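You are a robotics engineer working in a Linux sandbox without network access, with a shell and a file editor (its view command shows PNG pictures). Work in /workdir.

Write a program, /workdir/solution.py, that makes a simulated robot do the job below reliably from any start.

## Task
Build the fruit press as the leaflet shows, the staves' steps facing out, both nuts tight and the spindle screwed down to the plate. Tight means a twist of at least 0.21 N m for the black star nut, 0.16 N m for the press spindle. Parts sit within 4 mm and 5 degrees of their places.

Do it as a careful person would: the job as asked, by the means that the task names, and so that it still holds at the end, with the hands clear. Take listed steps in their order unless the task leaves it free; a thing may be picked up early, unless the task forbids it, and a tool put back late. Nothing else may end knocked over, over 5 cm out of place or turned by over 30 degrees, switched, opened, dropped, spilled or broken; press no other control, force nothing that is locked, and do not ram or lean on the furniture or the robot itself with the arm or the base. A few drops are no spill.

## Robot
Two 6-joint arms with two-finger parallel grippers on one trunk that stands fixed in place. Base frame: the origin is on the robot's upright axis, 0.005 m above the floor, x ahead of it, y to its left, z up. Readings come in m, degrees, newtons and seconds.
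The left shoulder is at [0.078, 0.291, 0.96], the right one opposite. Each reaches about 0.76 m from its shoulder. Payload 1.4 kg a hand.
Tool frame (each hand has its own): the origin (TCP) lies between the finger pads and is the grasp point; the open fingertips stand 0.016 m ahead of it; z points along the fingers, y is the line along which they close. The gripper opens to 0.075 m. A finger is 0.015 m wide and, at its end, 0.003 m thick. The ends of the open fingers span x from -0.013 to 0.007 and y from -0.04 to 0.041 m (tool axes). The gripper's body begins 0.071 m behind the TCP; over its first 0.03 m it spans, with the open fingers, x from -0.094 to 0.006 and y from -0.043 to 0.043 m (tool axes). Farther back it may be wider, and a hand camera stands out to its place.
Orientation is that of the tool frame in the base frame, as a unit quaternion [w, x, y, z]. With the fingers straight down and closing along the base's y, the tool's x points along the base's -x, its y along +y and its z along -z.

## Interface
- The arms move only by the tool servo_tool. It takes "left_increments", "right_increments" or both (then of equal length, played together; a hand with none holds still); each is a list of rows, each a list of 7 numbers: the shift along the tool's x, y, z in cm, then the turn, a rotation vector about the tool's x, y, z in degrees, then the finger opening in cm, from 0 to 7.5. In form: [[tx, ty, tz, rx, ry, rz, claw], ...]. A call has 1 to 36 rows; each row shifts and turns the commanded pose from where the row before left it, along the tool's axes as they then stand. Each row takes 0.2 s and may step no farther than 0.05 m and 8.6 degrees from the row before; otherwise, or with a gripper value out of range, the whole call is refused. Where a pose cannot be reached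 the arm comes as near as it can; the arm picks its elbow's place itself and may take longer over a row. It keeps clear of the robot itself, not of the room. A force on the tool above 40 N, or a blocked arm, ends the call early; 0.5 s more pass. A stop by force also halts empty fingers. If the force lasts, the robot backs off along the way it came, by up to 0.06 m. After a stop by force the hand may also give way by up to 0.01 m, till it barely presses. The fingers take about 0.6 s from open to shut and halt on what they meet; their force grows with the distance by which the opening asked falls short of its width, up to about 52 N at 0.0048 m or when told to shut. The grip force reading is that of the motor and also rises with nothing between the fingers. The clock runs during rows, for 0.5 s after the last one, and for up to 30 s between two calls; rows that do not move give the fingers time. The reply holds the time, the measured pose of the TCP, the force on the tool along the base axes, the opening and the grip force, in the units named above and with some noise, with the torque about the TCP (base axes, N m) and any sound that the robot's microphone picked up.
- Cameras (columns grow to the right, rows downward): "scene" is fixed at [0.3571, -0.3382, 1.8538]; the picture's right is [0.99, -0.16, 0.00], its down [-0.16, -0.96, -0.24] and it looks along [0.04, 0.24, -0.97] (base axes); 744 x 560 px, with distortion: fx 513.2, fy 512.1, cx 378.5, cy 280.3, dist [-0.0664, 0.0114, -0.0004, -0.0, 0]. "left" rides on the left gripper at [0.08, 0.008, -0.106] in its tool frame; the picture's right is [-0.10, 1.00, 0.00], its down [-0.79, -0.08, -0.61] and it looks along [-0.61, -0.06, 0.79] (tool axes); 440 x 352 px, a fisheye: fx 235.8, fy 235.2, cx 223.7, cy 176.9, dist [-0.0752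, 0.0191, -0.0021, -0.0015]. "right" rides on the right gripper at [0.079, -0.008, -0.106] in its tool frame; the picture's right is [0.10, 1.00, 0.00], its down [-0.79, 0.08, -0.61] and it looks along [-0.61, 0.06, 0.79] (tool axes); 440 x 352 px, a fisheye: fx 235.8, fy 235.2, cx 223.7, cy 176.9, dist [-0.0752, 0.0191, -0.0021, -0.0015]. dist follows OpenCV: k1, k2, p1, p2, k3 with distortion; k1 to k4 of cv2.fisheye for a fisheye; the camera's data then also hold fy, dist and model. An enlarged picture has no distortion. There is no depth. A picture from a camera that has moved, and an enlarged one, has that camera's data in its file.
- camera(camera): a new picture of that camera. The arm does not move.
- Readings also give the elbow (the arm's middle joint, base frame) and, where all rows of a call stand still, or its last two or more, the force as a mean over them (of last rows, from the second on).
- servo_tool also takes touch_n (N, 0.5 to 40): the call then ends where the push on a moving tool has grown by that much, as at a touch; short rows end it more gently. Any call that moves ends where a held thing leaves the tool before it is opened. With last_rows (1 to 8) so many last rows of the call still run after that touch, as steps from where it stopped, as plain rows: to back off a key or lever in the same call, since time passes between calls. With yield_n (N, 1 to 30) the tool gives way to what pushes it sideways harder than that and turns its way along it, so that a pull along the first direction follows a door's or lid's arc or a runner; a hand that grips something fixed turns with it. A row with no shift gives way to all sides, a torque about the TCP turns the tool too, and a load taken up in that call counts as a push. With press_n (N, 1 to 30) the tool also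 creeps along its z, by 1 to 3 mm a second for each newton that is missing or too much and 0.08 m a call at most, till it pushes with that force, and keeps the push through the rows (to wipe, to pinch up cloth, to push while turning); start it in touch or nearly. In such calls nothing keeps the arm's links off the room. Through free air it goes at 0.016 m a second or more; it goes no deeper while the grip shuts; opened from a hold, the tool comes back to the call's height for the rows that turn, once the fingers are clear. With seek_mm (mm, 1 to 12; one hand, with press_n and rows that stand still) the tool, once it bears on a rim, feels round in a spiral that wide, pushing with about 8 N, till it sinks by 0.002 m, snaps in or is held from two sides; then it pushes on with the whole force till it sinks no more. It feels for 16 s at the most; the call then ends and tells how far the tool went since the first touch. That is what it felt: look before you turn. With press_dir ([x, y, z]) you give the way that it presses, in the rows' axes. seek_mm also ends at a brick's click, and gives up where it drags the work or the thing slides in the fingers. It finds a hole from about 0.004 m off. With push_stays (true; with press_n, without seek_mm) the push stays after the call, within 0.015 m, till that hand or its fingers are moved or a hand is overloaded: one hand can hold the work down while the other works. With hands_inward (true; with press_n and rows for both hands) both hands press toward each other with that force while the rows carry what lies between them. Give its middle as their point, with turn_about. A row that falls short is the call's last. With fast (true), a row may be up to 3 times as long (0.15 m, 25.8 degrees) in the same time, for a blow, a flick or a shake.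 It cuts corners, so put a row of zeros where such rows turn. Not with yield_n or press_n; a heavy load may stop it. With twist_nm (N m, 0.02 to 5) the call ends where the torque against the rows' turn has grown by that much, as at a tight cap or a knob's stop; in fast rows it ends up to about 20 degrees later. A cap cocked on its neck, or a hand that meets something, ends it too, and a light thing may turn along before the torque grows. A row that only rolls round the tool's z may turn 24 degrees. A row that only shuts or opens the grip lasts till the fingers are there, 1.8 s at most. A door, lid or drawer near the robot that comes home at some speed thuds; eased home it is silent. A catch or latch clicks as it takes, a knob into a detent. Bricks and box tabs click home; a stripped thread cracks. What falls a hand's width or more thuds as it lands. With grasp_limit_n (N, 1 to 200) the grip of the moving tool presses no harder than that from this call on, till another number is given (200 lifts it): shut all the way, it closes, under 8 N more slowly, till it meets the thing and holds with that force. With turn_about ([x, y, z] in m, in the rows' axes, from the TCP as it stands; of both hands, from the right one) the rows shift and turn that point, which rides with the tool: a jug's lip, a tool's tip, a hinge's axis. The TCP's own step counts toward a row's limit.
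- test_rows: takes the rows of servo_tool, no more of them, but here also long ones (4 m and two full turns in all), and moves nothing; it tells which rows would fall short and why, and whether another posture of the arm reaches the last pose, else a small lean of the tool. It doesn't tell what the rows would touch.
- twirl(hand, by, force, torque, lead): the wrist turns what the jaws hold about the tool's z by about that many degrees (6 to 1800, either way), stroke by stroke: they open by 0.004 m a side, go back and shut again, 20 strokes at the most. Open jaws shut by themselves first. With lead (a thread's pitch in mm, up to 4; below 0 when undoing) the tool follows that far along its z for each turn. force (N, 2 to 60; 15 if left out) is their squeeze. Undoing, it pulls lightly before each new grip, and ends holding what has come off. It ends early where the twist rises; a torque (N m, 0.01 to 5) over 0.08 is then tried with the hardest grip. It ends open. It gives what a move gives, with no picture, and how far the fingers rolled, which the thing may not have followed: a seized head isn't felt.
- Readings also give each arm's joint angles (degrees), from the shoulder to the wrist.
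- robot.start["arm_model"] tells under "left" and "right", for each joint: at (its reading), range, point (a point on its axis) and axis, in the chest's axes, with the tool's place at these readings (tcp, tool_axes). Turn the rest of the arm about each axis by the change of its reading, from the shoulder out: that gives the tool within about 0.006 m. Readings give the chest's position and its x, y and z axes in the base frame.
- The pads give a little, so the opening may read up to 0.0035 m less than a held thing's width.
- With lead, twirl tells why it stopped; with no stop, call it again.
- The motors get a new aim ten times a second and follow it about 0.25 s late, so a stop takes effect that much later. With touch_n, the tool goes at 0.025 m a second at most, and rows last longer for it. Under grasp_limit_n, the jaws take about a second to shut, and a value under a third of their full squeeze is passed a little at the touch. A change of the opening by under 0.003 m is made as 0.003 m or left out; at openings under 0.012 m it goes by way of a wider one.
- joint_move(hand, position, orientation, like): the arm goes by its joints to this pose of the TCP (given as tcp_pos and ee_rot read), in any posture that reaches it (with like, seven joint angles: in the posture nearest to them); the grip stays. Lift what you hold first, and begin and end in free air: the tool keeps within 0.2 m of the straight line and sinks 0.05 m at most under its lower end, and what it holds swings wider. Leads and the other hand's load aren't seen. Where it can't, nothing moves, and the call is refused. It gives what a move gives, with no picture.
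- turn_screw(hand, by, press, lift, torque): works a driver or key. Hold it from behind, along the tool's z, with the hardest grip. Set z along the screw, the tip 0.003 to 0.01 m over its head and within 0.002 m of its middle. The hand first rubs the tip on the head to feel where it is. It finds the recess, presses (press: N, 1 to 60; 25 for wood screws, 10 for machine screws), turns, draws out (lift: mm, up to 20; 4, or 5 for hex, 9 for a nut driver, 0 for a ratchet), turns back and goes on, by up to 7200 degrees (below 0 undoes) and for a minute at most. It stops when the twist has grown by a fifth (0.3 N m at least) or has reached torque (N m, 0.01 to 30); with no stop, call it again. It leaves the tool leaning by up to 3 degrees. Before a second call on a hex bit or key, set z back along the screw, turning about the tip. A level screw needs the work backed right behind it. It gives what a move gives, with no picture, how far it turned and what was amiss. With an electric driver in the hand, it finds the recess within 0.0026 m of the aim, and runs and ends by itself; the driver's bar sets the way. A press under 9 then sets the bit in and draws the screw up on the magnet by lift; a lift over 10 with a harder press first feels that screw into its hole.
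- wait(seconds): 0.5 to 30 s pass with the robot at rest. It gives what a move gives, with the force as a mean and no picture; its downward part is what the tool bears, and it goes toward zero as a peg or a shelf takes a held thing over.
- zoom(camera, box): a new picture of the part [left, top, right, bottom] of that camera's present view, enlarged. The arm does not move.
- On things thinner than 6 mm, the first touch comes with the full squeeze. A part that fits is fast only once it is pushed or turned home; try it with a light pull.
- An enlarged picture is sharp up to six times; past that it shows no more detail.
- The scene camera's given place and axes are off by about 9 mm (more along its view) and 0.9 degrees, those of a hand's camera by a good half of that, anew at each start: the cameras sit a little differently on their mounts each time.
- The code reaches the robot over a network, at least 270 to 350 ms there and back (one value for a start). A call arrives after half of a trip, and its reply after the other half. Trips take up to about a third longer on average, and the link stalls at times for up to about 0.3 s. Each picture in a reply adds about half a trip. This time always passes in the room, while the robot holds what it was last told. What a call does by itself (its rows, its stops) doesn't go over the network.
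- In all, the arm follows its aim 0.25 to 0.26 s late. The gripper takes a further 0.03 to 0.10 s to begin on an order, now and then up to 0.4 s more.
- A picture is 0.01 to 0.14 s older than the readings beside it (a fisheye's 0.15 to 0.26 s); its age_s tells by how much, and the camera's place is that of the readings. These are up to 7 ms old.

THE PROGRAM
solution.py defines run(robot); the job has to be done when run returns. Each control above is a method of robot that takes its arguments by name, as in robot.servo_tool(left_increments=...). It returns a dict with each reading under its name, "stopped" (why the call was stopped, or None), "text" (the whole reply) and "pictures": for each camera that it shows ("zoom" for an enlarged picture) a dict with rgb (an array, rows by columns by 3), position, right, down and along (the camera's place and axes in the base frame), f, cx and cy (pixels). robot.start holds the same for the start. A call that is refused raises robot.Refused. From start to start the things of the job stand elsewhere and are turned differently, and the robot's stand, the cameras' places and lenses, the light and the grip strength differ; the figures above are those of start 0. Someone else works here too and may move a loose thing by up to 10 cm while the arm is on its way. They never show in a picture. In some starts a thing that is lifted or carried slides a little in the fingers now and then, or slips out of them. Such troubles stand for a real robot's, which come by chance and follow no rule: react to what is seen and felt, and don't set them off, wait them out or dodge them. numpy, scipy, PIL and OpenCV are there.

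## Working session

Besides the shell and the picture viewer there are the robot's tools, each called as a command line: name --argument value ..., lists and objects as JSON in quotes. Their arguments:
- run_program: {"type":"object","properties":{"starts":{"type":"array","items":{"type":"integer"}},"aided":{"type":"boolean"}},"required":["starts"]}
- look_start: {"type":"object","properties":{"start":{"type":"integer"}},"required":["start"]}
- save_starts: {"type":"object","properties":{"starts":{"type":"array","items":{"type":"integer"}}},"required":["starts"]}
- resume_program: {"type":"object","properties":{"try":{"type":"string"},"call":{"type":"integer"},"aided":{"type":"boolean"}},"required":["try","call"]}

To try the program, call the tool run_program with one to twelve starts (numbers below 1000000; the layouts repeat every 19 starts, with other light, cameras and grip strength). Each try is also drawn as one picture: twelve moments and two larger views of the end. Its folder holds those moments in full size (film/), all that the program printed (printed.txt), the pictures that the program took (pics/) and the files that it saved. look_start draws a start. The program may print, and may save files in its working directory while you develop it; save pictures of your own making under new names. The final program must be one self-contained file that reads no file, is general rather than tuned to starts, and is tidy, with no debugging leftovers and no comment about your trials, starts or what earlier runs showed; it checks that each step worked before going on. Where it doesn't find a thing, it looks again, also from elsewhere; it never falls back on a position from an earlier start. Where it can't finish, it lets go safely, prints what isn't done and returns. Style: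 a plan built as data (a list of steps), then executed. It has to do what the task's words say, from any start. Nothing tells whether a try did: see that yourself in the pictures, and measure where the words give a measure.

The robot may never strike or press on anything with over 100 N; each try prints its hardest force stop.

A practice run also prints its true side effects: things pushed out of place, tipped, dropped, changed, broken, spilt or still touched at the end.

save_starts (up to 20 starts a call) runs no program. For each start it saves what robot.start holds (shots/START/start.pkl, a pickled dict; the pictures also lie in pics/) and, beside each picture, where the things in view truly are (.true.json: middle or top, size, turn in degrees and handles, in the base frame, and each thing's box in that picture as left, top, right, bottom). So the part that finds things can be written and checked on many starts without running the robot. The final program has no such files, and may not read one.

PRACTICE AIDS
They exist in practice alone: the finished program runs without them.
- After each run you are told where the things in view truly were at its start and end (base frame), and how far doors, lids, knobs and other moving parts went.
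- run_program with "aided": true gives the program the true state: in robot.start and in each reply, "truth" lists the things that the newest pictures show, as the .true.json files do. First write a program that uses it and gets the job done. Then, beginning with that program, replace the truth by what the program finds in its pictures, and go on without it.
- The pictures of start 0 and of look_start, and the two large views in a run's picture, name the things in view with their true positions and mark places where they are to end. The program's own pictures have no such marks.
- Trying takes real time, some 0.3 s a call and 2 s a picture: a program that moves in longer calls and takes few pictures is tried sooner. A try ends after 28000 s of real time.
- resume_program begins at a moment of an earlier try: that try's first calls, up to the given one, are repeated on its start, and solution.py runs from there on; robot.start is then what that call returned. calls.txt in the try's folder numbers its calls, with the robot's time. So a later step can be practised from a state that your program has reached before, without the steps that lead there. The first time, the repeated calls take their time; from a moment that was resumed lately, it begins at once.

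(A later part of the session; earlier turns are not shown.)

```bash
cd /workdir && cat src/i_skills.py src/j_screw.py
```

```text
# ---------------------------------------------------------------- handling the parts

def holding(arm, T):
    """The tool's pose when what it holds has the pose T."""
    return T @ inv(arm.held.local)


def roomiest_opening(world, arm, thing, T, width):
    """How far to open the fingers round a thing so that they stay clear of both it and its neighbours."""
    others = [other for other in world.things if other not in (thing, world.table)]
    q = arm.solve(np.array([T, shifted(T, 0.02 * Z)]))
    gaps = np.minimum(np.array([12, 9, 7, 5, 3, 1.8]) * MM, (WIDE_OPEN - width) / 2)
    return width + 2 * max(gaps, key=lambda gap: min(gap, clearance(arm, q, others, width + 2 * gap).min() + 0.001) + gap / 5)


def flat_axes(T):
    """Level axes, the second of which is the line along which the fingers close."""
    closing = unit(T[:3, 1] * (1, 1, 0))
    return np.array([np.cross(closing, Z), closing, Z]).T


def grasps_that_fit(arm, kind):
    """The grasps that the fingers' present opening allows."""
    return (kind.widths - 0.0045 < arm.width) & (arm.width < kind.widths + 0.003) & (arm.width > 0.0012) & (kind.costs < PASSING)


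def reach_for(world, arm, thing, number):
    """Bring the open fingers round a thing, for one of its grasps."""
    grasp, width = thing.kind.grasps[number], thing.kind.widths[number]
    if room(thing.skin(), [Shadow(world.other(arm))], enough=0.1) < 0.08:
        world.make_way(world.other(arm))
    arm.grip(roomiest_opening(world, arm, thing, thing.T @ grasp, width))
    world.move(arm, arm.solve(shifted(thing.T @ grasp, 0.04 * Z)))
    if not see(world, [arm.eye, world.eye], thing):
        raise Mistaken(f"the {thing.kind.name} is the other way round")
    axes, gap = flat_axes(thing.T @ grasp), (arm.opening - width) / 2 / MM
    arm.settle(shifted(thing.T @ grasp, 0.03 * Z), tolerance((3, gap / 3, 8), 2, axes))
    arm.glide(shifted(thing.T @ grasp, 0.002 * Z))
    world.look([arm.eye], [thing], 0.004)
    arm.settle(thing.T @ grasp, tolerance((2, 1.3, 1.6), 2, axes))


def see(world, eyes, thing, mm=2, degrees=5):
    """Find a loose thing again near where it is believed to be; gives whether it is the way round that was believed."""
    world.may_have_moved(thing, mm, degrees)
    quality = world.look(eyes, [thing], (4 + 1.5 * mm) * MM, 1 + mm)
    if world.turned_round(eyes, thing):
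        return False
    if quality < SEEN_FIT[0]:
        world.forget(thing)
        raise Trouble(f"the {thing.kind.name} is not where it was expected")
    COMPARE(world, [thing])  # DEV
    return True


def take_hold(world, arm, thing, skew=0.7):
    """Shut the fingers on a thing, which then rides with the tool; one that stood askew turns to lie flat on the pads."""
    kind, opening = thing.kind, arm.opening
    arm.grip(0, kind.squeeze)
    offs = inv(arm.tool.T) @ thing.T @ kind.grasps
    misfit = norm(offs[:, :3, 3], axis=1) + 0.015 * norm(offs[:, :3, :3] - np.eye(3), axis=(1, 2)) + ~grasps_that_fit(arm, kind)
    number = misfit.argmin()
    LOG("  gripped", kind.name, number, kind.widths[number] / MM, arm.width / MM, misfit[number])  # DEV
    if misfit[number] > 0.05:
        arm.grip(opening)
        raise Trouble(f"the fingers did not close properly on the {kind.name}")
    off = twist(offs[number]) * (1, 0, 1, 0, 1, 0)
    thing.parent, thing.local, arm.held = arm.tool, pose(off[:3], off[3:]) @ inv(kind.grasps[number]), thing
    world.belief.reset(thing, (1.5, 0.4, 1.5), (skew, 3, skew), arm.tool.T)


def pick_up(world, arm, thing, number):
    reach_for(world, arm, thing, number)
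    take_hold(world, arm, thing, 0.7 + 2 * min(thing.kind.costs[number], 2))
    thing.place = None
    arm.lift()
    inspect(world, arm, [arm.eye, world.eye], [thing], 0.008)
    COMPARE(world, [thing])  # DEV
    LOG("  in hand", twist(thing.local @ thing.kind.grasps[number]) / np.repeat([MM, DEG], 3))  # DEV


def inspect(world, arm, eyes, bodies, reach, slide=1.0, regions=None):
    """See how the held thing sits in the fingers, allowing for ever larger slides."""
    before, best = world.belief.save(), (0, None)
    for slide, reach, tries in ((slide, reach, 2), (5, 0.016, 8), (14, 0.025, 20)):
        world.belief.loosen(arm.held, min(slide, 6) * np.array([1.5, 0.2, 1.5]), slide * np.array([0.5, 3, 0.5]), arm.tool.T)
        best = max(best, (world.look(eyes, bodies, reach, tries, regions), world.belief.save()), key=first)
        world.belief.restore(before)
        if best[0] > FAIR_FIT:
            break
    if best[0] < POOR_FIT:
        raise Trouble(f"the {arm.held.kind.name} does not sit in the fingers")
    world.belief.restore(best[1])


def let_go(world, arm, T, parent):
    """Open the fingers, taking the held thing to be at T from now on."""
    thing = arm.held
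    opening = roomiest_opening(world, arm, thing, arm.tool.T, arm.width + 0.001)
    thing.put(T, parent)
    arm.held = None
    arm.relax()
    arm.grip(opening)
    world.belief.reset(thing, 0.5, 0)


def put_down(world, arm, wish=None, shun=None):
    thing, T = arm.held, place_aside(world, arm, wish, shun)
    world.move(arm, arm.solve(holding(arm, shifted(T, 0.04 * Z))))
    with contextlib.suppress(Trouble):
        inspect(world, arm, [arm.eye, world.eye], [thing], 0.008)
    if not can_hold_at(world, arm, [T]):
        raise Trouble(f"the {thing.kind.name} has slid in the fingers")
    arm.glide(holding(arm, shifted(T, 0.01 * Z)))
    arm.settle(holding(arm, shifted(T, 0.008 * Z)), tolerance(4, (1, 1, 3)), thing.local[:3, 3])
    arm.glide(shifted(arm.tool.T, (T[2, 3] - thing.T[2, 3] - 0.007) * Z), 0.003, learn=False)
    let_go(world, arm, shifted(T, (thing.T - T)[:3, 3] * (1, 1, 0)), world.level)
    arm.lift()
    see(world, [arm.eye, world.eye], thing)


def can_hold_at(world, arm, places):
    """Whether the hand can bring the held part to some poses, as it now sits in the fingers."""
    q = arm.solve(holding(arm, np.array(places)))
    return in_range(q) and clearance(arm, q, world.obstacles(arm), arm.width).min() > -0.004


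def set_aside(world, thing, shun):
    """Move a loose part away from some points."""
    costs = pick_costs(world, thing)
    if costs.min() == np.inf:
        raise Trouble(f"the {thing.kind.name} is in the way")
    k, number = np.unravel_index(costs.argmin(), costs.shape)
    pick_up(world, world.arms[k], thing, number)
    put_down(world, world.arms[k], shun=shun)


def take(world, kind, goals, moves, bias):
    """Get a part in hand so that it can go to one of the goals, and make the moves there; gives the last carry."""
    def plan_for(parts):
        return plan_carry(world, parts, goals, moves, bias)

    for _ in range(8):
        if not world.loose(kind):
            raise Hopeless(f"no {kind.name} is to be seen")
        carry = plan_for(world.loose(kind))
        if carry is None:
            free_part(world, min(world.loose(kind), key=lambda thing: world.reach(thing.centre())), plan_for)
            continue
        with contextlib.suppress(Mistaken):
            pick_up(world, carry.arm, carry.thing, carry.grasp)
            if carry.goal is not None and can_hold_at(world, carry.arm, [UPRIGHT, *moves] @ carry.to):
                return carry
            put_down(world, carry.arm, carry.to if carry.goal is None else None)
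    raise Trouble(f"the {kind.name} does not come to hand")


def fetch(world, kind, places, shifts, bias=0.0):
    """Bring a part to the first of some shifts from one of its places, held so that it can go to all of them."""
    bias = bias + np.tile(np.where(kind.costs < MAKESHIFT, 0, np.inf), 2)
    carry = take(world, kind, world.base.T @ places, [pose(world.base.T[:3, :3] @ shift) for shift in shifts], bias)
    carry.thing.place = Frame(places[carry.goal], world.base)
    fitting = Fitting(world, carry.arm, carry.thing)
    fitting.come(fitting.tool_at(shifts[0]))
    if world.turned_round(fitting.eyes, carry.thing):
        raise Mistaken(f"the {kind.name} is held the wrong way round")
    return fitting


class Fitting:
    """A hand at work on a part at its place on the press, watched by all cameras."""

    def __init__(self, world, arm, thing):
        self.world, self.arm, self.thing, self.off = world, arm, thing, thing.off
        self.eyes = [arm.eye, world.eye]

    def come(self, T, postures=()):
        world, arm = self.world, self.arm
        world.move(arm, arm.solve(T))
        self.eyes = world.watch(arm, self.thing.T[:3, 3] - 0.02 * Z, postures)
        world.belief.loosen(world.base, (0.3, 0.3, 0), (0, 0, 0.1))
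        self.look(0.008)

    def tool_at(self, shift):
        return holding(self.arm, self.world.base.T @ shifted(self.thing.place.local, shift))

    def look(self, reach, slide=1.0):
        thing, world = self.thing, self.world
        near = np.vstack([thing.kind.skin * (1.1, 1.1, 0.9), thing.kind.skin - 0.025 * Z, 0.045 * np.array([X, Y, -X, -Y])])
        regions = [near[near[:, 0] * side > 0.03] for side in (-1, 1)] if thing.kind is BAR else [near]
        regions = [apply(thing.T, points) for points in regions]
        bodies = [thing, *(world.fitted(BAR) if thing.kind is SPINDLE else [world.base])]
        if self.arm.held:
            inspect(world, self.arm, self.eyes, bodies, reach, slide, regions)
        elif world.look(self.eyes, bodies, reach, 3, regions) < POOR_FIT:
            raise Trouble(f"the {thing.kind.name} is not where it should be")
        LOG("  seen", self.off() / np.repeat([MM, DEG], 3), world.belief.doubt(thing, bodies[1]) / MM)  # DEV
        COMPARE(world, [thing])  # DEV

    def line_up(self, height, mm, degrees):
        """Hold the part just over a height, so that a dip of the shoulder alone brings it there in line."""
        arm, place = self.arm, self.thing.place.T
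        if not can_hold_at(self.world, arm, [place, shifted(place, (height + 0.008) * Z)]):
            raise Trouble(f"the {self.thing.kind.name} has slid in the fingers")
        if norm(self.off()[:2]) > 0.012 or norm(self.off()[3:]) > 6 * DEG:
            arm.glide(self.tool_at(max(self.off()[2], height + 0.02) * Z))
        arm.glide(self.tool_at((height + 0.008) * Z))
        for attempt in range(4):
            foot = self.thing.local[:3, 3]
            way, lift = arm.swing(foot)
            weight = tolerance((mm, mm, 2.5), degrees, np.array([X, Y, way]).T)
            over = arm.chain(arm.toward(self.tool_at(height * Z)) + 0.005 * lift)[6] @ inv(arm.chain(arm.q)[6]) @ arm.tool.T
            if attempt and norm(weight @ arm.miss(over, foot)) < 1.5:
                break
            arm.settle(over, weight, foot)
            self.look(0.003, 0.1)

    def dip(self, height):
        """Lower the part to a height with the shoulder alone, which keeps it from wandering."""
        for extra in (0.002, 0.006):
            if self.off()[2] > height + 0.002:
                lift = self.arm.swing(self.thing.local[:3, 3])[1]
                self.arm.follow(self.arm.q - np.linspace(0.002, self.off()[2] - height + extra, 7)[:, None] * lift, learn=False)
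                LOG("  dipped", self.off() / np.repeat([MM, DEG], 3))  # DEV

    def work_down(self, height):
        """Lower the part to a height, circling a little where it catches; gives whether it got there."""
        caught = 0
        while caught < 4:
            before = self.off()[2]
            self.arm.glide(self.tool_at(max(before - 0.02, height - 0.002 - 0.003 * caught) * Z), 0.003, False, 0.0018 * caught)
            LOG("  pushed", caught, self.off() / np.repeat([MM, DEG], 3))  # DEV
            self.look(0.006)
            if self.off()[2] < height + 0.0028:
                return True
            caught = caught + 1 if self.off()[2] > before - 0.005 else 0
        return False

    def lower(self, gates, degrees, end=0.0):
        """Bring the part down through some narrow gates, each a height and the play there (mm)."""
        for _ in range(5):
            for height, mm in gates:
                self.line_up(height * MM, mm, degrees)
                self.dip(max((height - 7) * MM, end))
            if self.work_down(end):
                return
            self.arm.glide(self.tool_at((gates[0][0] + 15) * MM * Z), 0.004, False)
            self.look(0.008)
        raise Trouble(f"the {self.thing.kind.name} does not go into its place")

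    def release(self, height=0.0):
        world, thing, off = self.world, self.thing, self.off()
        let_go(world, self.arm, thing.place.T @ yawed(off[5], (*off[:2], height)), world.base)
        world.belief.reset(thing, 1, (1, 1, 2))

    def leave(self):
        """Set the part right within its play and let go of it; take it again if it doesn't stay so."""
        arm, thing = self.arm, self.thing
        for again in (True, True, False):
            for _ in range(3):
                if norm(self.off()[:2]) > 0.0016 or not thing.sits_well(3.5, 2.5):
                    arm.settle(self.tool_at(0.0012 * Z), tolerance((0.8, 0.8, 1.2), 1.2), thing.local[:3, 3], 5)
                    self.look(0.003, 0.3)
            self.release()
            self.look(0.005)
            if thing.sits_well(2.8, 3.5) or not again:
                break
            take_hold(self.world, arm, thing)
            self.look(0.005)
        arm.lift()
        if not thing.sits_well():
            raise Trouble(f"the {thing.kind.name} does not sit well")


def free_places_of(world, step):
    taken = [thing.place.local[:3, 3] for thing in world.fitted(step.kind)]
    return np.array([T for T in step.places if all(norm(place - T[:3, 3]) > 0.03 for place in taken)])


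def insert(world, step, bias=0.0):
    fitting = fetch(world, step.kind, free_places_of(world, step), [(step.gates[0][0] + 25) * MM * Z], bias)
    fitting.lower(step.gates, step.degrees)
    fitting.leave()


def insert_stave(world, step):
    pull = plan_base_shift(world, free_places_of(world, step))
    if pull:
        pull_base(world, *pull)
    costs = filling_costs(world, STAVE, world.base.T @ free_places_of(world, step), LIFT)
    insert(world, step, costs[:, None] - costs.min())


def slide_in(world, step):
    """Set the part down before its place and push it in."""
    before = -0.024 * Y
    fitting = fetch(world, step.kind, step.places, [before + 0.04 * Z, before])
    arm = fitting.arm
    arm.glide(fitting.tool_at(before + 0.006 * Z))
    arm.settle(fitting.tool_at(before + 0.003 * Z), tolerance(2, 2), fitting.thing.local[:3, 3])
    for push in (0.002, 0.004, 0.006, 0.008):
        arm.glide(fitting.tool_at(push * (Y - Z)), 0.003, learn=False)
        fitting.look(0.005)
        if norm(fitting.off()[:3]) < 0.0028:
            break
    fitting.leave()


# ---------------------------------------------------------------- screwing: the leaning hand swings round like a spanner

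FLAT = 45 * DEG


def on_axis(thing, height, yaw):
    return thing.place.T @ yawed(yaw, np.multiply.outer(height, Z))


def swing_costs(world, arm, thing, tools, *shadows):
    q, others = arm.solve(tools), [other for other in (*world.things, *shadows) if other is not thing]
    return np.where(clearance(arm, q, others, thing.kind.widths[0] + 0.016) > 0.001, awkwardness(q), np.inf)


def best_swing(world, thing):
    """The arm, the grasp and the range of yaws that give the longest strokes."""
    yaws, options = np.arange(0, 540, 5) * DEG, []
    for arm, grasp in itertools.product(world.arms, thing.kind.grasps[4:len(LEANS)]):
        cost = np.max([swing_costs(world, arm, thing, on_axis(thing, z, yaws) @ grasp) for z in (0, thing.off()[2] + 0.02)], 0)
        for count in (10, 19, 28):
            worst = np.lib.stride_tricks.sliding_window_view(cost, count).max(1)
            options.append((worst.min() + 25 / count, arm, grasp, *yaws[worst.argmin() + np.array([0, count - 1])]))
    cost, *swing = min(options, key=first)
    LOG("  swing", cost, swing[0].hand, np.degrees(np.arccos(-swing[1][2, 2])), swing[2] / DEG, swing[3] / DEG)  # DEV
    if cost == np.inf:
        raise Trouble(f"no hand has room to turn the {thing.kind.name}")
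    return swing


def stroke(arm, thing, angle, pitch=0.0, press=0.0):
    """Turn the tool about a part's thread, following its pitch (mm)."""
    axis = thing.place.T
    yaws = np.linspace(0, angle, int(abs(angle) / (6.5 * DEG)) + 2)
    yaws = np.r_[yaws[1] / 2, yaws[1:-1], angle - yaws[1] / 2, angle - yaws[1] / 5, angle]
    path = arm.toward(on_axis(thing, yaws * pitch * MM / (2 * np.pi), yaws) @ inv(axis) @ arm.tool.T)
    arm.follow(path, False, np.array([arm.strain(-press * Z, (0, 0, 0), q) for q in path]))


def start_thread(world, step):
    """Set the part on its thread and give it a first turn."""
    (entry, play), = step.gates
    places = free_places_of(world, step)
    cramped = sum(np.minimum(rough_costs(world, step.kind, world.base.T @ places @ yawed(-turn * DEG, step.thread * MM * Z)), 2) for turn in (20, 50))
    fitting = fetch(world, step.kind, places, [(entry + 25) * MM * Z, step.thread * MM * Z], cramped.reshape(len(places), -1))
    arm, thing = fitting.arm, fitting.thing
    for _ in range(6):
        fitting.line_up(entry * MM, play, step.degrees)
        fitting.dip(max(entry - 6, step.thread - 0.6) * MM)
        if entry - 6 > step.thread:
            fitting.work_down(step.thread * MM)
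        fitting.look(0.004)
        yaws = -np.arange(0, 65, 5) * DEG
        costs = swing_costs(world, arm, thing, holding(arm, on_axis(thing, thing.off()[2], yaws)), Shadow(world.other(arm), 0.04))
        stroke(arm, thing, yaws[np.cumprod(costs[1:] < max(1.5, costs[0] + 0.5)).sum()], step.pitch, press=2)
        fitting.look(0.004)
        LOG("  started", costs, arm.q / DEG, thing.off() / np.repeat([MM, DEG], 3))  # DEV
        if thing.off()[2] < (step.thread + 1.6) * MM and norm(thing.off()[:2]) < 0.0018:
            fitting.release(thing.off()[2])
            fitting.look(0.004)
            return arm.lift(0.025)
        arm.glide(fitting.tool_at((entry + 12) * MM * Z), 0.004, False)
        fitting.look(0.008)
    raise Trouble(f"the {thing.kind.name} does not take its thread")


def tighten(world, step):
    """Turn a started part down, stroke by stroke, till it holds back well over the torque asked.

    The squeeze is limited so that the fingers slip, or are pried apart by the flats, before the thread is overloaded.
    """
    thing = next(thing for thing in world.fitted(step.kind) if not thing.tight)
    arm, grasp, low, high = best_swing(world, thing)
    fitting, width, pitch = Fitting(world, arm, thing), thing.kind.widths[0], step.pitch * MM

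    def next_hold():
        yaw = high + wrap(thing.off()[5] - high + 15 * DEG, FLAT) - 15 * DEG
        return on_axis(thing, thing.off()[2], yaw) @ grasp

    def still_to_swing():
        return wrap(bearing((inv(thing.place.T) @ arm.tool.T @ inv(grasp))[:3, 0]) - low)

    arm.grip(width + 0.016)
    fitting.come(shifted(next_hold(), 0.02 * Z), arm.solve(on_axis(thing, thing.off()[2] / 2, np.linspace(low, high, 5)) @ grasp))
    arm.glide(next_hold())
    reckoned = thing.off()[2]
    for count in range(70):
        arm.settle(next_hold(), tolerance((3, 3, 2), (3, 3, 6)))
        arm.regain()
        arm.grip(0, np.clip(1 - reckoned / pitch / 2, 0.5, 1.8) / width)
        if abs(arm.width - width) > 0.004:
            raise Trouble(f"the fingers did not close properly on the {thing.kind.name}")
        height, rest, narrowest = thing.off()[2], still_to_swing(), arm.width
        while rest > DEG and not thing.tight:
            angle = min(max((reckoned / pitch - 0.35) * 2 * np.pi, 11 * DEG), rest)
            stroke(arm, thing, -angle, step.pitch, press=2 * (count < 2))
            advance = angle / (2 * np.pi) * pitch
            rest, height, reckoned, narrowest = rest - angle, height - advance, reckoned - advance, min(narrowest, arm.width)
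            thing.tight = height < 0.002 and (arm.torque[2] > step.torque + 0.18 or arm.width > narrowest + 0.0011)
            LOG("  stroke", count, angle / DEG, height / MM, reckoned / MM, arm.torque, arm.width / MM)  # DEV
        thing.put(on_axis(thing, height, low + still_to_swing()), world.base)
        world.belief.reset(thing, (0.3, 0.3, 1), (0.3, 0.3, 3))
        arm.grip(width + 0.016)
        if thing.tight:
            arm.lift(0.025)
            world.belief.loosen(world.base, (1, 1, 0), (0, 0, 1))
            return fitting.look(0.004)
        stroke(arm, thing, high - low - still_to_swing())
        if count % 3 == 0:
            fitting.look(0.003)
            reckoned += (thing.off()[2] - reckoned) / 2
            if thing.off()[2] > reckoned + 0.002:
                break
    raise Trouble(f"the {thing.kind.name} does not get tight")
```

```bash
cd /workdir && cat src/h_world.py src/k_reach.py
```

```text
# ---------------------------------------------------------------- what is known of the room

STOCK = [(RACK, 1), (BAR, 1), (PLATE, 1), (HOLDER, 1), (BLACK_HOOP, 1), (STAVE, 8), (CUP, 1), (STEEL_HOOP, 1),
         (SPINDLE, 1), (NUT, 2)]
SEEN_FIT = (0.5, 0.38)  # the least agreement of a thing that is there: on the table, and in the shade of the press


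class World:
    """The arms, cameras and things, with one joint belief about where they all are."""

    def __init__(self, robot, plan):
        self.robot, self.belief = robot, Belief()
        self.steps = {step.kind: step for step in plan if step.places is not None}
        self.last_seen, self.surveyed = [], False
        self.arms = [Arm(robot, hand, self.belief) for hand in HANDS]
        self.eye = Eye(robot, "scene", Frame(camera_pose(robot.start["pictures"]["scene"])))
        self.belief.loosen(self.eye.frame, (7, 7, 14), 0.7)
        self.level = Frame(pose(0.74 * Z))
        self.things = [Thing(TRUNK, pose(), None)]
        self.table = self.base = self.leaflet = None
        self.parking = {arm: self.parking_posture(arm) for arm in self.arms}

    def parking_posture(self, arm):
        """A folded posture, turned outward till the arm hides little from the scene camera."""
        postures = np.array([(yaw * np.sign(arm.root.T[1, 3]), -22, 100, 70, 0, 0) for yaw in (60, 80, 100, 115, 130)]) * DEG
        spots, lens = grid(np.linspace(0.25, 0.8, 8), np.linspace(-0.65, 0.55, 14), [0.75]), self.eye.frame.T[:3, 3]
        lines = (spots + np.linspace(0, 1, 25)[:, None, None] * (lens - spots)).reshape(-1, 3)
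        hidden = [(cdist(lines, balls) < BALL_RADIUS).any(1).sum() for balls in arm.balls(arm.chain(postures), WIDE_OPEN)]
        return postures[np.argmin(hidden + 3 * np.arange(len(postures)))]

    def loose(self, kind):
        return [thing for thing in self.things if thing.kind is kind and thing.parent is self.level]

    def fitted(self, kind):
        return [thing for thing in self.things if thing.kind is kind and thing.parent is self.base]

    def at_rest(self):
        return [thing for thing in self.things if all(thing is not arm.held for arm in self.arms)]

    def reach(self, point):
        return min(norm((point - arm.root.T[:3, 3])[:2]) for arm in self.arms)

    def other(self, arm):
        return self.arms[arm is self.arms[0]]

    def obstacles(self, arm):
        return [thing for thing in self.things if thing is not arm.held]

    def move(self, arm, q, alone=False):
        """Bring an arm to a posture, parking the other one first if it is in the way."""
        other = self.other(arm)
        way = route(arm, q, [*self.obstacles(arm), Shadow(other)])
        if not alone and (way is None or clearance(arm, q, [Shadow(other)]) < 0.015) and self.make_way(other):
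            way = route(arm, q, [*self.obstacles(arm), Shadow(other)])
        if way is None:
            raise Blocked(f"the {arm.hand} arm finds no free way")
        arm.travel(way)
        if np.abs(arm.q - q).max() > 6 * DEG:
            raise Stopped(f"the {arm.hand} arm did not get where it was sent")

    def make_way(self, arm, alone=True):
        """Park an arm; gives whether it had to move."""
        away = norm(arm.q - self.parking[arm]) > 0.1 and not arm.held
        if away:
            self.move(arm, self.parking[arm], alone)
        return away

    def move_any(self, options, alone=False):
        """Make the first of some moves (arm, posture) for which there is a way; gives its arm, or None."""
        for arm, q in itertools.islice(options, 8):
            with contextlib.suppress(Blocked):
                self.move(arm, q, alone)
                return arm
        return None

    def park(self):
        for arm in sorted(self.arms, key=lambda arm: -arm.tool.T[2, 3]):
            self.make_way(arm, alone=False)

    def pictures(self, eyes, points, margin=0.012):
        views = [view for view in (eye.at(points, margin) for eye in eyes) if view]
        for view in views:
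            view.blockers = [body for arm in self.arms for body in arm.bodies]
        return views

    def frozen(self, views):
        """Make views independent of the arms' further moves."""
        blockers = [Frame(inv(self.level.T) @ body.T, self.level, body.mesh) for arm in self.arms for body in arm.bodies]
        for view in views:
            view.camera, view.blockers = Frame(inv(self.level.T) @ view.camera.T, self.level), blockers
        return views

    def look(self, eyes, bodies, reach=0.006, tries=1, regions=None):
        """Take pictures of some things and update the belief; gives how well the worst of them agrees."""
        regions = regions or [np.vstack([body.skin() for body in bodies])]
        views = [view for points in regions for view in self.pictures(eyes, points, 0.006 + reach)]
        return best_fit(self.belief, views, bodies, self.things, reach, tries)

    def hidden(self, target, place, blockers):
        """The share of the lines of sight to the surroundings of a point that are cut off."""
        ends = target + 0.015 * np.array([X, Y, -X, -Y, Z, 3 * Z])[:, None]
        lines = ends + np.linspace(0.045, max(norm(place - target) - 0.06, 0.05), 30)[:, None] * unit(place - ends)
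        return (room(lines, blockers, enough=0.005) < 0.002).mean()

    def peer(self, target, arms, distance, avoid=()):
        """Bring the camera of the handiest arm to where it looks down on a point, away from earlier viewpoints."""
        options = []
        for arm in arms:
            for q, place in zip(*viewpoints(arm, target, self.obstacles(arm), distance * np.array([1, 1.3, 1.7]), (-40, 0, 40))):
                way = unit(place - target)
                again = sum(np.exp(-norm(way - unit(old - target)) ** 2 / 0.3) for old in avoid)
                options.append((awkwardness(q) + 4 * norm(place - target) + 0.2 * norm(q - arm.q) + 3 * again - 3 * way[2], arm, q, place))
        options.sort(key=first)
        return self.move_any((arm, q) for _, arm, q, place in options if self.hidden(target + 0.04 * Z, place, self.things) < 0.5)

    def watch(self, arm, target, postures=()):
        """Have the other hand's camera see where an arm works from the side; gives the cameras to use."""
        other, own = self.other(arm), unit(arm.eye.frame.T[:3, 3] - target)
        blockers, busy = [*self.obstacles(arm), Shadow(arm, 0)], Shadow(arm, 0.06, postures)

        def cost(place):
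            return 3 * (unit(place - target) @ own) ** 4 + 4 * norm(place - target)

        q, places = viewpoints(other, target, [*self.things, busy], (0.24, 0.3, 0.38, 0.48, 0.6), (-40, 0, 40))
        costs = np.array([cost(place) for place in places]) + 0.5 * awkwardness(q) + 0.05 * norm(q - other.q, axis=1)
        options = sorted((costs[k] + 3 * self.hidden(target, places[k], blockers), k) for k in np.argsort(costs)[:120])
        here = other.eye.frame.T[:3, 3]
        staying = cost(here) + 3 * self.hidden(target, here, blockers) - 0.5
        if not other.eye.faces(target) or clearance(other, other.q, [busy]) < -0.01:
            staying = np.inf
        moves = [(other, q[k]) for total, k in options[:7] if total < staying]
        self.move_any(moves + [(other, self.parking[other])] * bool(staying == np.inf), alone=True)
        LOG("  watch", staying, options[:1], norm(other.eye.frame.T[:3, 3] - target), unit(other.eye.frame.T[:3, 3] - target) @ own)  # DEV
        return [arm.eye, other.eye, self.eye]

    def work_area(self, round_point=None, radius=0.24):
        points = apply(self.table.T, grid(np.linspace(-0.36, 0.15, 18), np.linspace(-0.64, 0.64, 44), [0.0, 0.09]))
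        return points if round_point is None else points[norm((points - round_point)[:, :2], axis=1) < radius]

    def locate_base(self, evidence, table, frame, height_doubt):
        """Move a frame that carries the base till the base agrees with the scene camera's pictures."""
        best = 0, self.belief.save()
        guesses = [guess for start in range(0, 360, 90)
                   for guess in evidence.candidates(BASE, [UPRIGHT], 2, table, (start + np.arange(0, 90, 7.5)) * DEG)]
        for _, T in sorted(guesses, key=first, reverse=True):
            frame.put(shifted(T, (frame.T - T)[2, 3] * Z), frame.parent)
            before = self.belief.reset(frame, (15, 15, height_doubt), (0, 0, 5)).save()
            best = max(best, (self.look([self.eye], [self.base], 0.025, 2), self.belief.save()), key=first)
            self.belief.restore(before)
            if best[0] > GOOD_FIT:
                break
        self.belief.restore(best[1])
        if best[0] < POOR_FIT:
            raise Trouble("the press's base is nowhere to be seen")

    def find_furniture(self):
        for arm in self.arms:
            arm.travel([displaced(arm, arm.q, 0.1 * Z), self.parking[arm]])
        evidence = Evidence([self.eye.zoom((0, 0), self.eye.size)], self.level.T[2, 3])
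        table = evidence.table()
        self.base = Thing(BASE, shifted(self.level.T, 1.8 * MM * Z), self.level)
        self.locate_base(evidence, table, self.level, 12)
        self.table = Thing(BENCH, shifted(table, (self.level.T - table)[2, 3] * Z), self.level)
        self.things[1:] = [self.base, self.table]
        views = self.frozen(evidence.views)
        yaws = bearing(table[:3, 0]) + np.arange(-130, -49, 5) * DEG
        guesses = [shifted(T, (self.level.T - T)[2, 3] * Z) for _, T in evidence.candidates(LEAFLET, [UPRIGHT], 3, table, yaws)]
        self.leaflet = max((self.try_pose(LEAFLET, T, views, 0.04) for T in guesses), key=lambda option: option[0].quality)[1]
        self.things.append(self.leaflet)

    def try_pose(self, kind, T, views, reach, tilt=0.0, instead=None):
        """Fit a supposed thing, maybe instead of a known one, to frozen views, leaving the belief alone."""
        thing, belief = Thing(kind, T, self.level), Belief()
        turn = min(reach / kind.mesh.radius / DEG, 25)
        belief.loosen(thing, (reach / MM, reach / MM, tilt), (tilt, tilt, turn), pose(thing.centre()))
        for view in views:
            belief.loosen(view.camera, 0, 0.05 / norm(view.camera.T[:3, 3] - T[:3, 3]))
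        return fit(belief, views, [thing], [other for other in self.things if other is not instead], reach, 160)[thing], thing

    def ways_round(self, kind, T, views, tilt, instead=None):
        """Fit a supposed thing as given, and then in the ways round that look much the same."""
        others = [T @ flip for flip in kind.flips if (T @ flip)[2, 2] > -0.7]
        return [self.try_pose(kind, turned, views, 0.004, tilt, instead) for turned in (T, *others)]

    def turned_round(self, eyes, thing):
        """Whether new pictures show a part the other way round than believed; the belief is put right."""
        if not thing.kind.flips:
            return False
        options = self.ways_round(thing.kind, thing.T, self.frozen(self.pictures(eyes, thing.skin())), 2, thing)
        result, likeliest = max(options, key=lambda option: support(option[0]))
        LOG("  ways round", [round(support(option[0])) for option in options])  # DEV
        if support(result) < 1.1 * max(support(options[0][0]), 10):
            return False
        thing.put(likeliest.T, thing.parent)
        self.belief.reset(thing, 1.5, 2, pose(thing.centre()))
        return True

    def missing(self, kind):
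        return dict(STOCK)[kind] - sum(thing.kind is kind for thing in self.things)

    def seats(self, kind):
        """The poses in which a kind of part can stand in its rack or holder, or sit on the press."""
        places = self.base.T @ self.steps[kind].places[::1 + kind.turns // 24 * 23] if kind in self.steps else []
        return [*[thing.T @ seat for thing in self.things for seat in SEATS.get((kind, thing.kind), ())], *places]

    def classify(self, thing):
        """Count a part as fitted if it sits at one of its places on the press, and else as loose."""
        if thing.kind in self.steps:
            step, local = self.steps[thing.kind], inv(self.base.T) @ thing.T
            thing.place = Frame(min(step.places, key=lambda T: norm(twist(inv(T) @ local) * np.repeat([1, 0.01], 3))), self.base)
            fitted = thing.sits_well(thread=step.thread)
            thing.put(thing.T, self.base if fitted else self.level)
            thing.tight = thing.tight and thing.sits_well()

    def fit_table(self, views):
        self.things.remove(self.table)
        self.table.local = self.try_pose(BENCH, self.table.T, views, 0.03)[1].local
        self.things.append(self.table)

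    def clear_views(self, views, thing, most=6):
        """The views that show a supposed thing best, from different sides."""
        skin, options, chosen = thing.skin(), [], []
        for view in views:
            uv = view.project(skin)
            if view.inside(uv).mean() > 0.5:
                others = [body for body in (*self.things, *view.blockers) if body is not self.table and view.overlap(body, thing)]
                depth = apply(inv(view.camera.T), skin)[:, 2]
                shown = (view.inside(uv) & (Rendering(view, others).cast(uv)[1] > depth)).mean()
                options.append([shown * np.sqrt(min(view.f / depth.mean(), 2000)), unit(view.camera.T[:3, 3] - skin[0]), view])
        while options and len(chosen) < most:
            options.sort(key=first)
            _, way, view = options.pop()
            chosen.append(view)
            for option in options:
                option[0] *= 1 - 0.8 * np.exp(-norm(option[1] - way) ** 2 / 0.1)
        return chosen

    def recognise(self, kind, T, views, evidence):
        """Fit a supposed thing; gives its merit, from edges and colours, and the thing."""
        views = self.clear_views(views, Thing(kind, T, None))
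        tilt = 0 if T[2, 2] > 0.99 and T[2, 3] < self.level.T[2, 3] + MM else 7
        options = [self.try_pose(kind, T, views, 0.007, tilt)]
        for turn in (45, 90, 135) if kind is STAVE and not tilt else ():
            if max(result.quality for result, _ in options) < GOOD_FIT:
                options.append(self.try_pose(kind, T @ yawed(turn * DEG), views, 0.007))
        T = max(options, key=lambda option: option[0].quality)[1].T
        result, thing = max(self.ways_round(kind, T, views, tilt), key=lambda option: support(option[0]))
        colour = evidence.score(kind, thing.T)
        LOG("   cand", kind.name, T[:3, 3], round(T[2, 2], 1), colour, *result)  # DEV
        return (result.count > 25) * min(result.quality, (result.quality + colour) * 0.62), thing

    def take_stock(self, views, thorough=False):
        """Add the missing things that frozen views show: upright, fallen or, if thorough, lying on other things."""
        evidence = Evidence(views, self.level.T[2, 3])
        evidence.explain([thing for thing in self.things if thing is not self.table], views)
        for stage, (kind, _) in itertools.product(range(2 + thorough), STOCK):
            while self.missing(kind):
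                sets = tumbled(kind) if stage == 2 else [kind.rests[stage:1 + 9 * stage] or kind.rests]
                guesses = [guess for rests in sets for guess in evidence.candidates(kind, rests, self.missing(kind) + 1 + stage % 2, self.table.T)]
                guesses += sorted(((evidence.score(kind, T), T) for T in self.seats(kind)), key=first)[-self.missing(kind) - 1:]
                options, found = [self.recognise(kind, T, views, evidence) for score, T in sorted(guesses, key=first)[-20:] if score > 0.1], []
                for merit, thing in sorted(options, key=first, reverse=True):
                    self.classify(thing)
                    if merit > FAIR_FIT and self.missing(kind) and self.plausible(thing):
                        found.append(thing)
                        self.things.append(thing)
                        self.may_have_moved(thing, 1.5, 3)
                if not found:
                    break
                evidence.explain(found, views)

    def plausible(self, thing):
        """Whether a supposed thing rests on something and isn't inside anything."""
        points = np.vstack([thing.skin(), thing.centre()])
        if thing.parent is self.base:
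            return room(points, self.fitted(thing.kind)) > -0.003
        solid = [other for other in self.things if other.kind not in (BENCH, LEAFLET) and (thing.kind, other.kind) not in SEATS]
        return room(points, solid) > -0.003 and room(points, self.things) < 0.005

    def may_have_moved(self, thing, mm, degrees):
        """Add doubt about where a thing stands; only one that lies askew may also have tilted."""
        askew = bool(thing.T[2, 2] < 0.9999)
        self.belief.loosen(thing, (mm, mm, 0.2 + askew), (2 * askew, 2 * askew, degrees), pose(thing.centre()))

    def search(self):
        """Look for missing parts: round where they were last seen, and then all over the table."""
        spots = apply(self.table.T, grid((-0.29, -0.06), np.linspace(-0.5, 0.5, 6), [0.02]))
        for target in [*self.last_seen, *sorted(spots, key=norm)]:
            if not any(map(self.missing, self.steps)):
                break
            views, places = [], []
            while len(places) < 2 and (arm := self.peer(target, self.arms, 0.33, places)):
                places.append(arm.eye.frame.T[:3, 3])
                views += self.frozen(arm.eye.tiles(self.work_area(target)))
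            self.park()
            self.take_stock(views + self.frozen(self.eye.tiles(self.work_area())), thorough=True)
            LOG("  searched", target, len(places), [kind.name for kind in self.steps if self.missing(kind)])  # DEV
            CHECKPOINT(self, "search", views)  # DEV
        self.last_seen = []

    def forget(self, thing):
        if thing is not self.base:
            self.things.remove(thing)
            self.last_seen.append(np.r_[thing.centre()[:2], self.level.T[2, 3] + 0.04])

    def check(self, things):
        """Look closely at some things that stand together, and forget those that aren't there."""
        arm = self.peer(np.mean([thing.centre() for thing in things], 0), self.arms, 0.26)
        for thing in things:
            fitted = thing.parent is self.base
            self.may_have_moved(thing, *((1, 1.5) if fitted else (4, 8)))
            if self.look([self.eye, *([arm.eye] if arm else [])], [thing, self.base][:1 + fitted], 0.008, 4) > SEEN_FIT[fitted]:
                self.classify(thing)
            else:
                self.forget(thing)
            LOG("  checked", thing.kind.name, thing in self.things, thing.parent is self.base, thing.place and thing.off() / np.repeat([MM, DEG], 3))  # DEV

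    def review(self):
        """See whether everything still is where it is believed to be, and search for what isn't."""
        self.may_have_moved(self.base, 1, 0.5)
        if self.look([self.eye], [self.base], 0.008, 2) < FAIR_FIT:
            self.park()
            self.may_have_moved(self.base, 10, 5)
            if self.look([self.eye], [self.base], 0.025, 4) < FAIR_FIT:
                self.locate_base(Evidence([self.eye.zoom((0, 0), self.eye.size)], self.level.T[2, 3]), self.table.T, self.base, 0)
        views = self.frozen(self.eye.tiles(self.work_area()))
        for thing in [thing for thing in self.things if thing.kind in dict(STOCK)]:
            result, seen = self.try_pose(thing.kind, thing.T, views, 0.004, instead=thing)
            if result.count > 60 and (result.quality < SEEN_FIT[thing.parent is self.base] or norm(seen.centre() - thing.centre()) > 0.006):
                LOG("  suspect", thing.kind.name, *result, (seen.centre() - thing.centre()) / MM)  # DEV
                self.check([thing])
        self.search()

    def calibrate(self, arm):
        """Learn where a hand's camera sits and how far the joints' readings are off; gives views of the table."""
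        for opening, reach in ((WIDE_OPEN, 0.014), (0.025, 0.004), (WIDE_OPEN, 0.003)):
            arm.grip(opening)
            tips = np.vstack([apply(finger.T, finger.mesh.points[:16]) for finger in arm.fingers])
            best_fit(self.belief, [arm.eye.at(tips, 0.015)], arm.fingers, [arm.tool], reach, 3 if reach > 0.01 else 1)
        target, seen, views = apply(self.base.T, (0, -0.01, 0.07)), [], []
        for attempt in range(10):
            q, place = viewpoints(arm, target, [*self.things, Shadow(self.other(arm), 0.04)], (0.33, 0.42, 0.52), (-50, 0, 50) if seen else (0,))
            high = arm.balls(arm.chain(q), WIDE_OPEN)[..., 2].min(1) > self.base.T[2, 3] + (0.24 if len(seen) > 2 else 0.28)
            q, place = q[high], place[high]
            fresh = cdist(q * [1.5, 1, 1, 1.5, 1.5, 0.6], np.array(seen) * [1.5, 1, 1, 1.5, 1.5, 0.6]).min(1) if seen else -np.abs(q[:, 4:]).sum(1)
            self.move_any((arm, posture) for posture in q[np.argsort(awkwardness(q) + 2 * norm(place - target, axis=1) - fresh)])
            seen.append(arm.q)
            reach = np.clip(2 * self.belief.doubt(self.base, arm.eye.frame), 0.006, 0.05)
            quality = self.look([arm.eye], [self.base], reach, 8)
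            LOG("  cal", arm.hand, arm.q / DEG, reach / MM, quality, arm.offsets() / DEG)  # DEV
            if attempt > 2 and quality > POOR_FIT:
                views.append(self.frozen(arm.eye.tiles(self.work_area(target, 0.36))))
            if len(views) == 3:
                return sum(views, [])
        raise Trouble(f"the {arm.hand} hand's camera does not recognise the base")

    def survey(self):
        self.find_furniture()
        views = []
        for arm in self.arms:
            views += self.calibrate(arm)
            side = np.sign((inv(self.table.T) @ arm.root.T)[1, 3] - (inv(self.table.T) @ self.other(arm).root.T)[1, 3])
            for aside in (0.2, 0.38):
                target = apply(self.table.T, (-0.2, (inv(self.table.T) @ self.base.T)[1, 3] + aside * side, 0.03))
                if self.peer(target, [arm], 0.34):
                    views += self.frozen(arm.eye.tiles(self.work_area(target)))
            self.park()
        self.look([self.eye], [self.base])
        views += self.frozen(self.eye.tiles(self.work_area()))
        CHECKPOINT(self, "survey", views)  # DEV
        self.fit_table(views)
        self.take_stock(views)
        self.surveyed = True


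# ---------------------------------------------------------------- parts that the hands can't get at

RAKE_GRASPS = [4, 7, 10, 12, len(PLATE.grasps) // 2 + 4, len(PLATE.grasps) // 2 + 8]


def pull_base(world, shift, crowd):
    """Clear the way, pinch the spout and pull the base a little, with no more force than it takes."""
    base = world.base
    parts = [thing for kind in world.steps for thing in world.loose(kind)]
    others = [thing for thing in world.things if thing not in (base, *parts) and thing.kind is not CUP]
    costs = true_costs(world, BASE, base.T, rough_costs(world, BASE, base.T[None])[0], 0.005, [*LIFT, pose(shift)], others)
    if costs.min() == np.inf:
        return
    k, number = np.unravel_index((costs - np.tile(LEANS, 2)).argmin(), costs.shape)
    arm = world.arms[k]
    q = arm.solve([UPRIGHT, *LIFT, pose(shift)] @ base.T @ BASE.grasps[number])
    for thing in sorted(parts, key=lambda thing: world.reach(thing.centre())):
        if thing in crowd or clearance(arm, q, [thing], 0.045).min() < 0.004:
            set_aside(world, thing, [apply(base.T, -0.1 * Y) + shift])
    world.make_way(world.other(arm))
    reach_for(world, arm, base, number)
    opening, goal = arm.opening, shifted(arm.tool.T, shift)
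    arm.grip(0)
    for force in range(2, 25, 3):
        rest = (goal - arm.tool.T)[:3, 3] @ unit(shift)
        LOG("  pull", force, rest / MM, arm.width / MM, arm.miss(goal, (0, 0, 0)) / np.repeat([MM, DEG], 3))  # DEV
        if rest < 0.004 or not grasps_that_fit(arm, BASE).any():
            break
        path = arm.toward(np.array([shifted(goal, -back * unit(shift)) for back in np.linspace(rest, 0.001, 12)]))
        arm.follow(path, False, np.array([arm.strain(force * unit(shift), (0, 0, 0), q) for q in path]))
    base.put(shifted(base.T, (shift + (arm.tool.T - goal)[:3, 3]) * (1, 1, 0)), world.level)
    arm.relax()
    arm.grip(opening)
    arm.lift()
    see(world, [arm.eye, world.eye], base, 6, 5)


def drag(world, thing, plan):
    """Lower the shut fingers or the held plate behind a part, and draw it over the table."""
    arm, before = plan.arm, thing.centre()
    world.make_way(world.other(arm))
    arm.grip(0)
    world.move(arm, arm.solve(shifted(plan.start, 0.04 * Z)))
    see(world, [arm.eye, world.eye], thing)
    start = shifted(plan.start, thing.centre() - before)
    arm.settle(shifted(start, 0.025 * Z), tolerance((1.5, 1.5, 4), 5), plan.hook, 5)
    arm.glide(start, 0.004)
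    arm.settle(start, tolerance((4, 4, 1.5), 6), plan.hook, 3)
    end = shifted(start, plan.slack + plan.shift)
    arm.glide(shifted(end, -0.005 * Z), 0.003, learn=False)
    thing.put(shifted(thing.T, plan.shift), world.level)
    arm.glide(shifted(end, -0.8 * plan.slack), 0.003, learn=False)
    arm.lift()
    see(world, [arm.eye, world.eye], thing, 9, 15)


def drag_near(world, thing, arms, limit):
    """Drag a part, while there is a way that costs less than `limit`; gives whether it can then be picked up."""
    for _ in range(4):
        plan = plan_drag(world, thing, slides(world, thing), arms, arms[0].held and arms[0].held.local)
        if plan is None or plan.cost > limit:
            return False
        drag(world, thing, plan)
        if pick_costs(world, thing).min() < np.inf:
            return True
    return False


def rake_near(world, thing):
    """Draw a far part near with the plate, held by its stem; gives whether there was a way to try."""
    options = slides(world, thing)
    plans = [(plan_drag(world, thing, options, world.arms, inv(PLATE.grasps[number])), number) for number in RAKE_GRASPS]
    for plan, number in sorted(filter(first, plans), key=lambda option: option[0].cost + PLATE.costs[option[1]] / 5):
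        bias = np.full((2, len(PLATE.grasps)), np.inf)
        bias[world.arms.index(plan.arm), number + len(LEANS) * np.arange(len(ROUND))] = 0
        goals = shifted(plan.start, 0.04 * Z) @ inv(PLATE.grasps[number]) @ yawed(np.array(ROUND) * DEG)
        if plan_carry(world, world.loose(PLATE), goals, [], bias.ravel()):
            take(world, PLATE, goals, [], bias.ravel())
            drag_near(world, thing, [plan.arm], np.inf)
            put_down(world, plan.arm, shun=[thing.centre()])
            return True
    return False


def free_part(world, thing, plan_for):
    """Drag a part nearer if it can't be picked up; move what else keeps `plan_for` from finding a carry."""
    near, before = pick_costs(world, thing).min() < np.inf, thing.centre()
    for other in [other for kind in world.steps for other in world.loose(kind) if other is not thing]:
        if (near or pick_costs(world, thing, without=[other]).min() < 6) and pick_costs(world, other).min() < np.inf:
            world.things.remove(other)
            carry = plan_for([thing])
            world.things.append(other)
            if carry:
                return set_aside(world, other, [before, carry.to[:3, 3]])
    if drag_near(world, thing, world.arms, 6) or (thing.kind is not PLATE and world.loose(PLATE) and rake_near(world, thing)):
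        return None
    drag_near(world, thing, world.arms, np.inf)
    if norm(thing.centre() - before) < 0.01:
        raise Hopeless(f"no hand can bring the {thing.kind.name} to its place")
```

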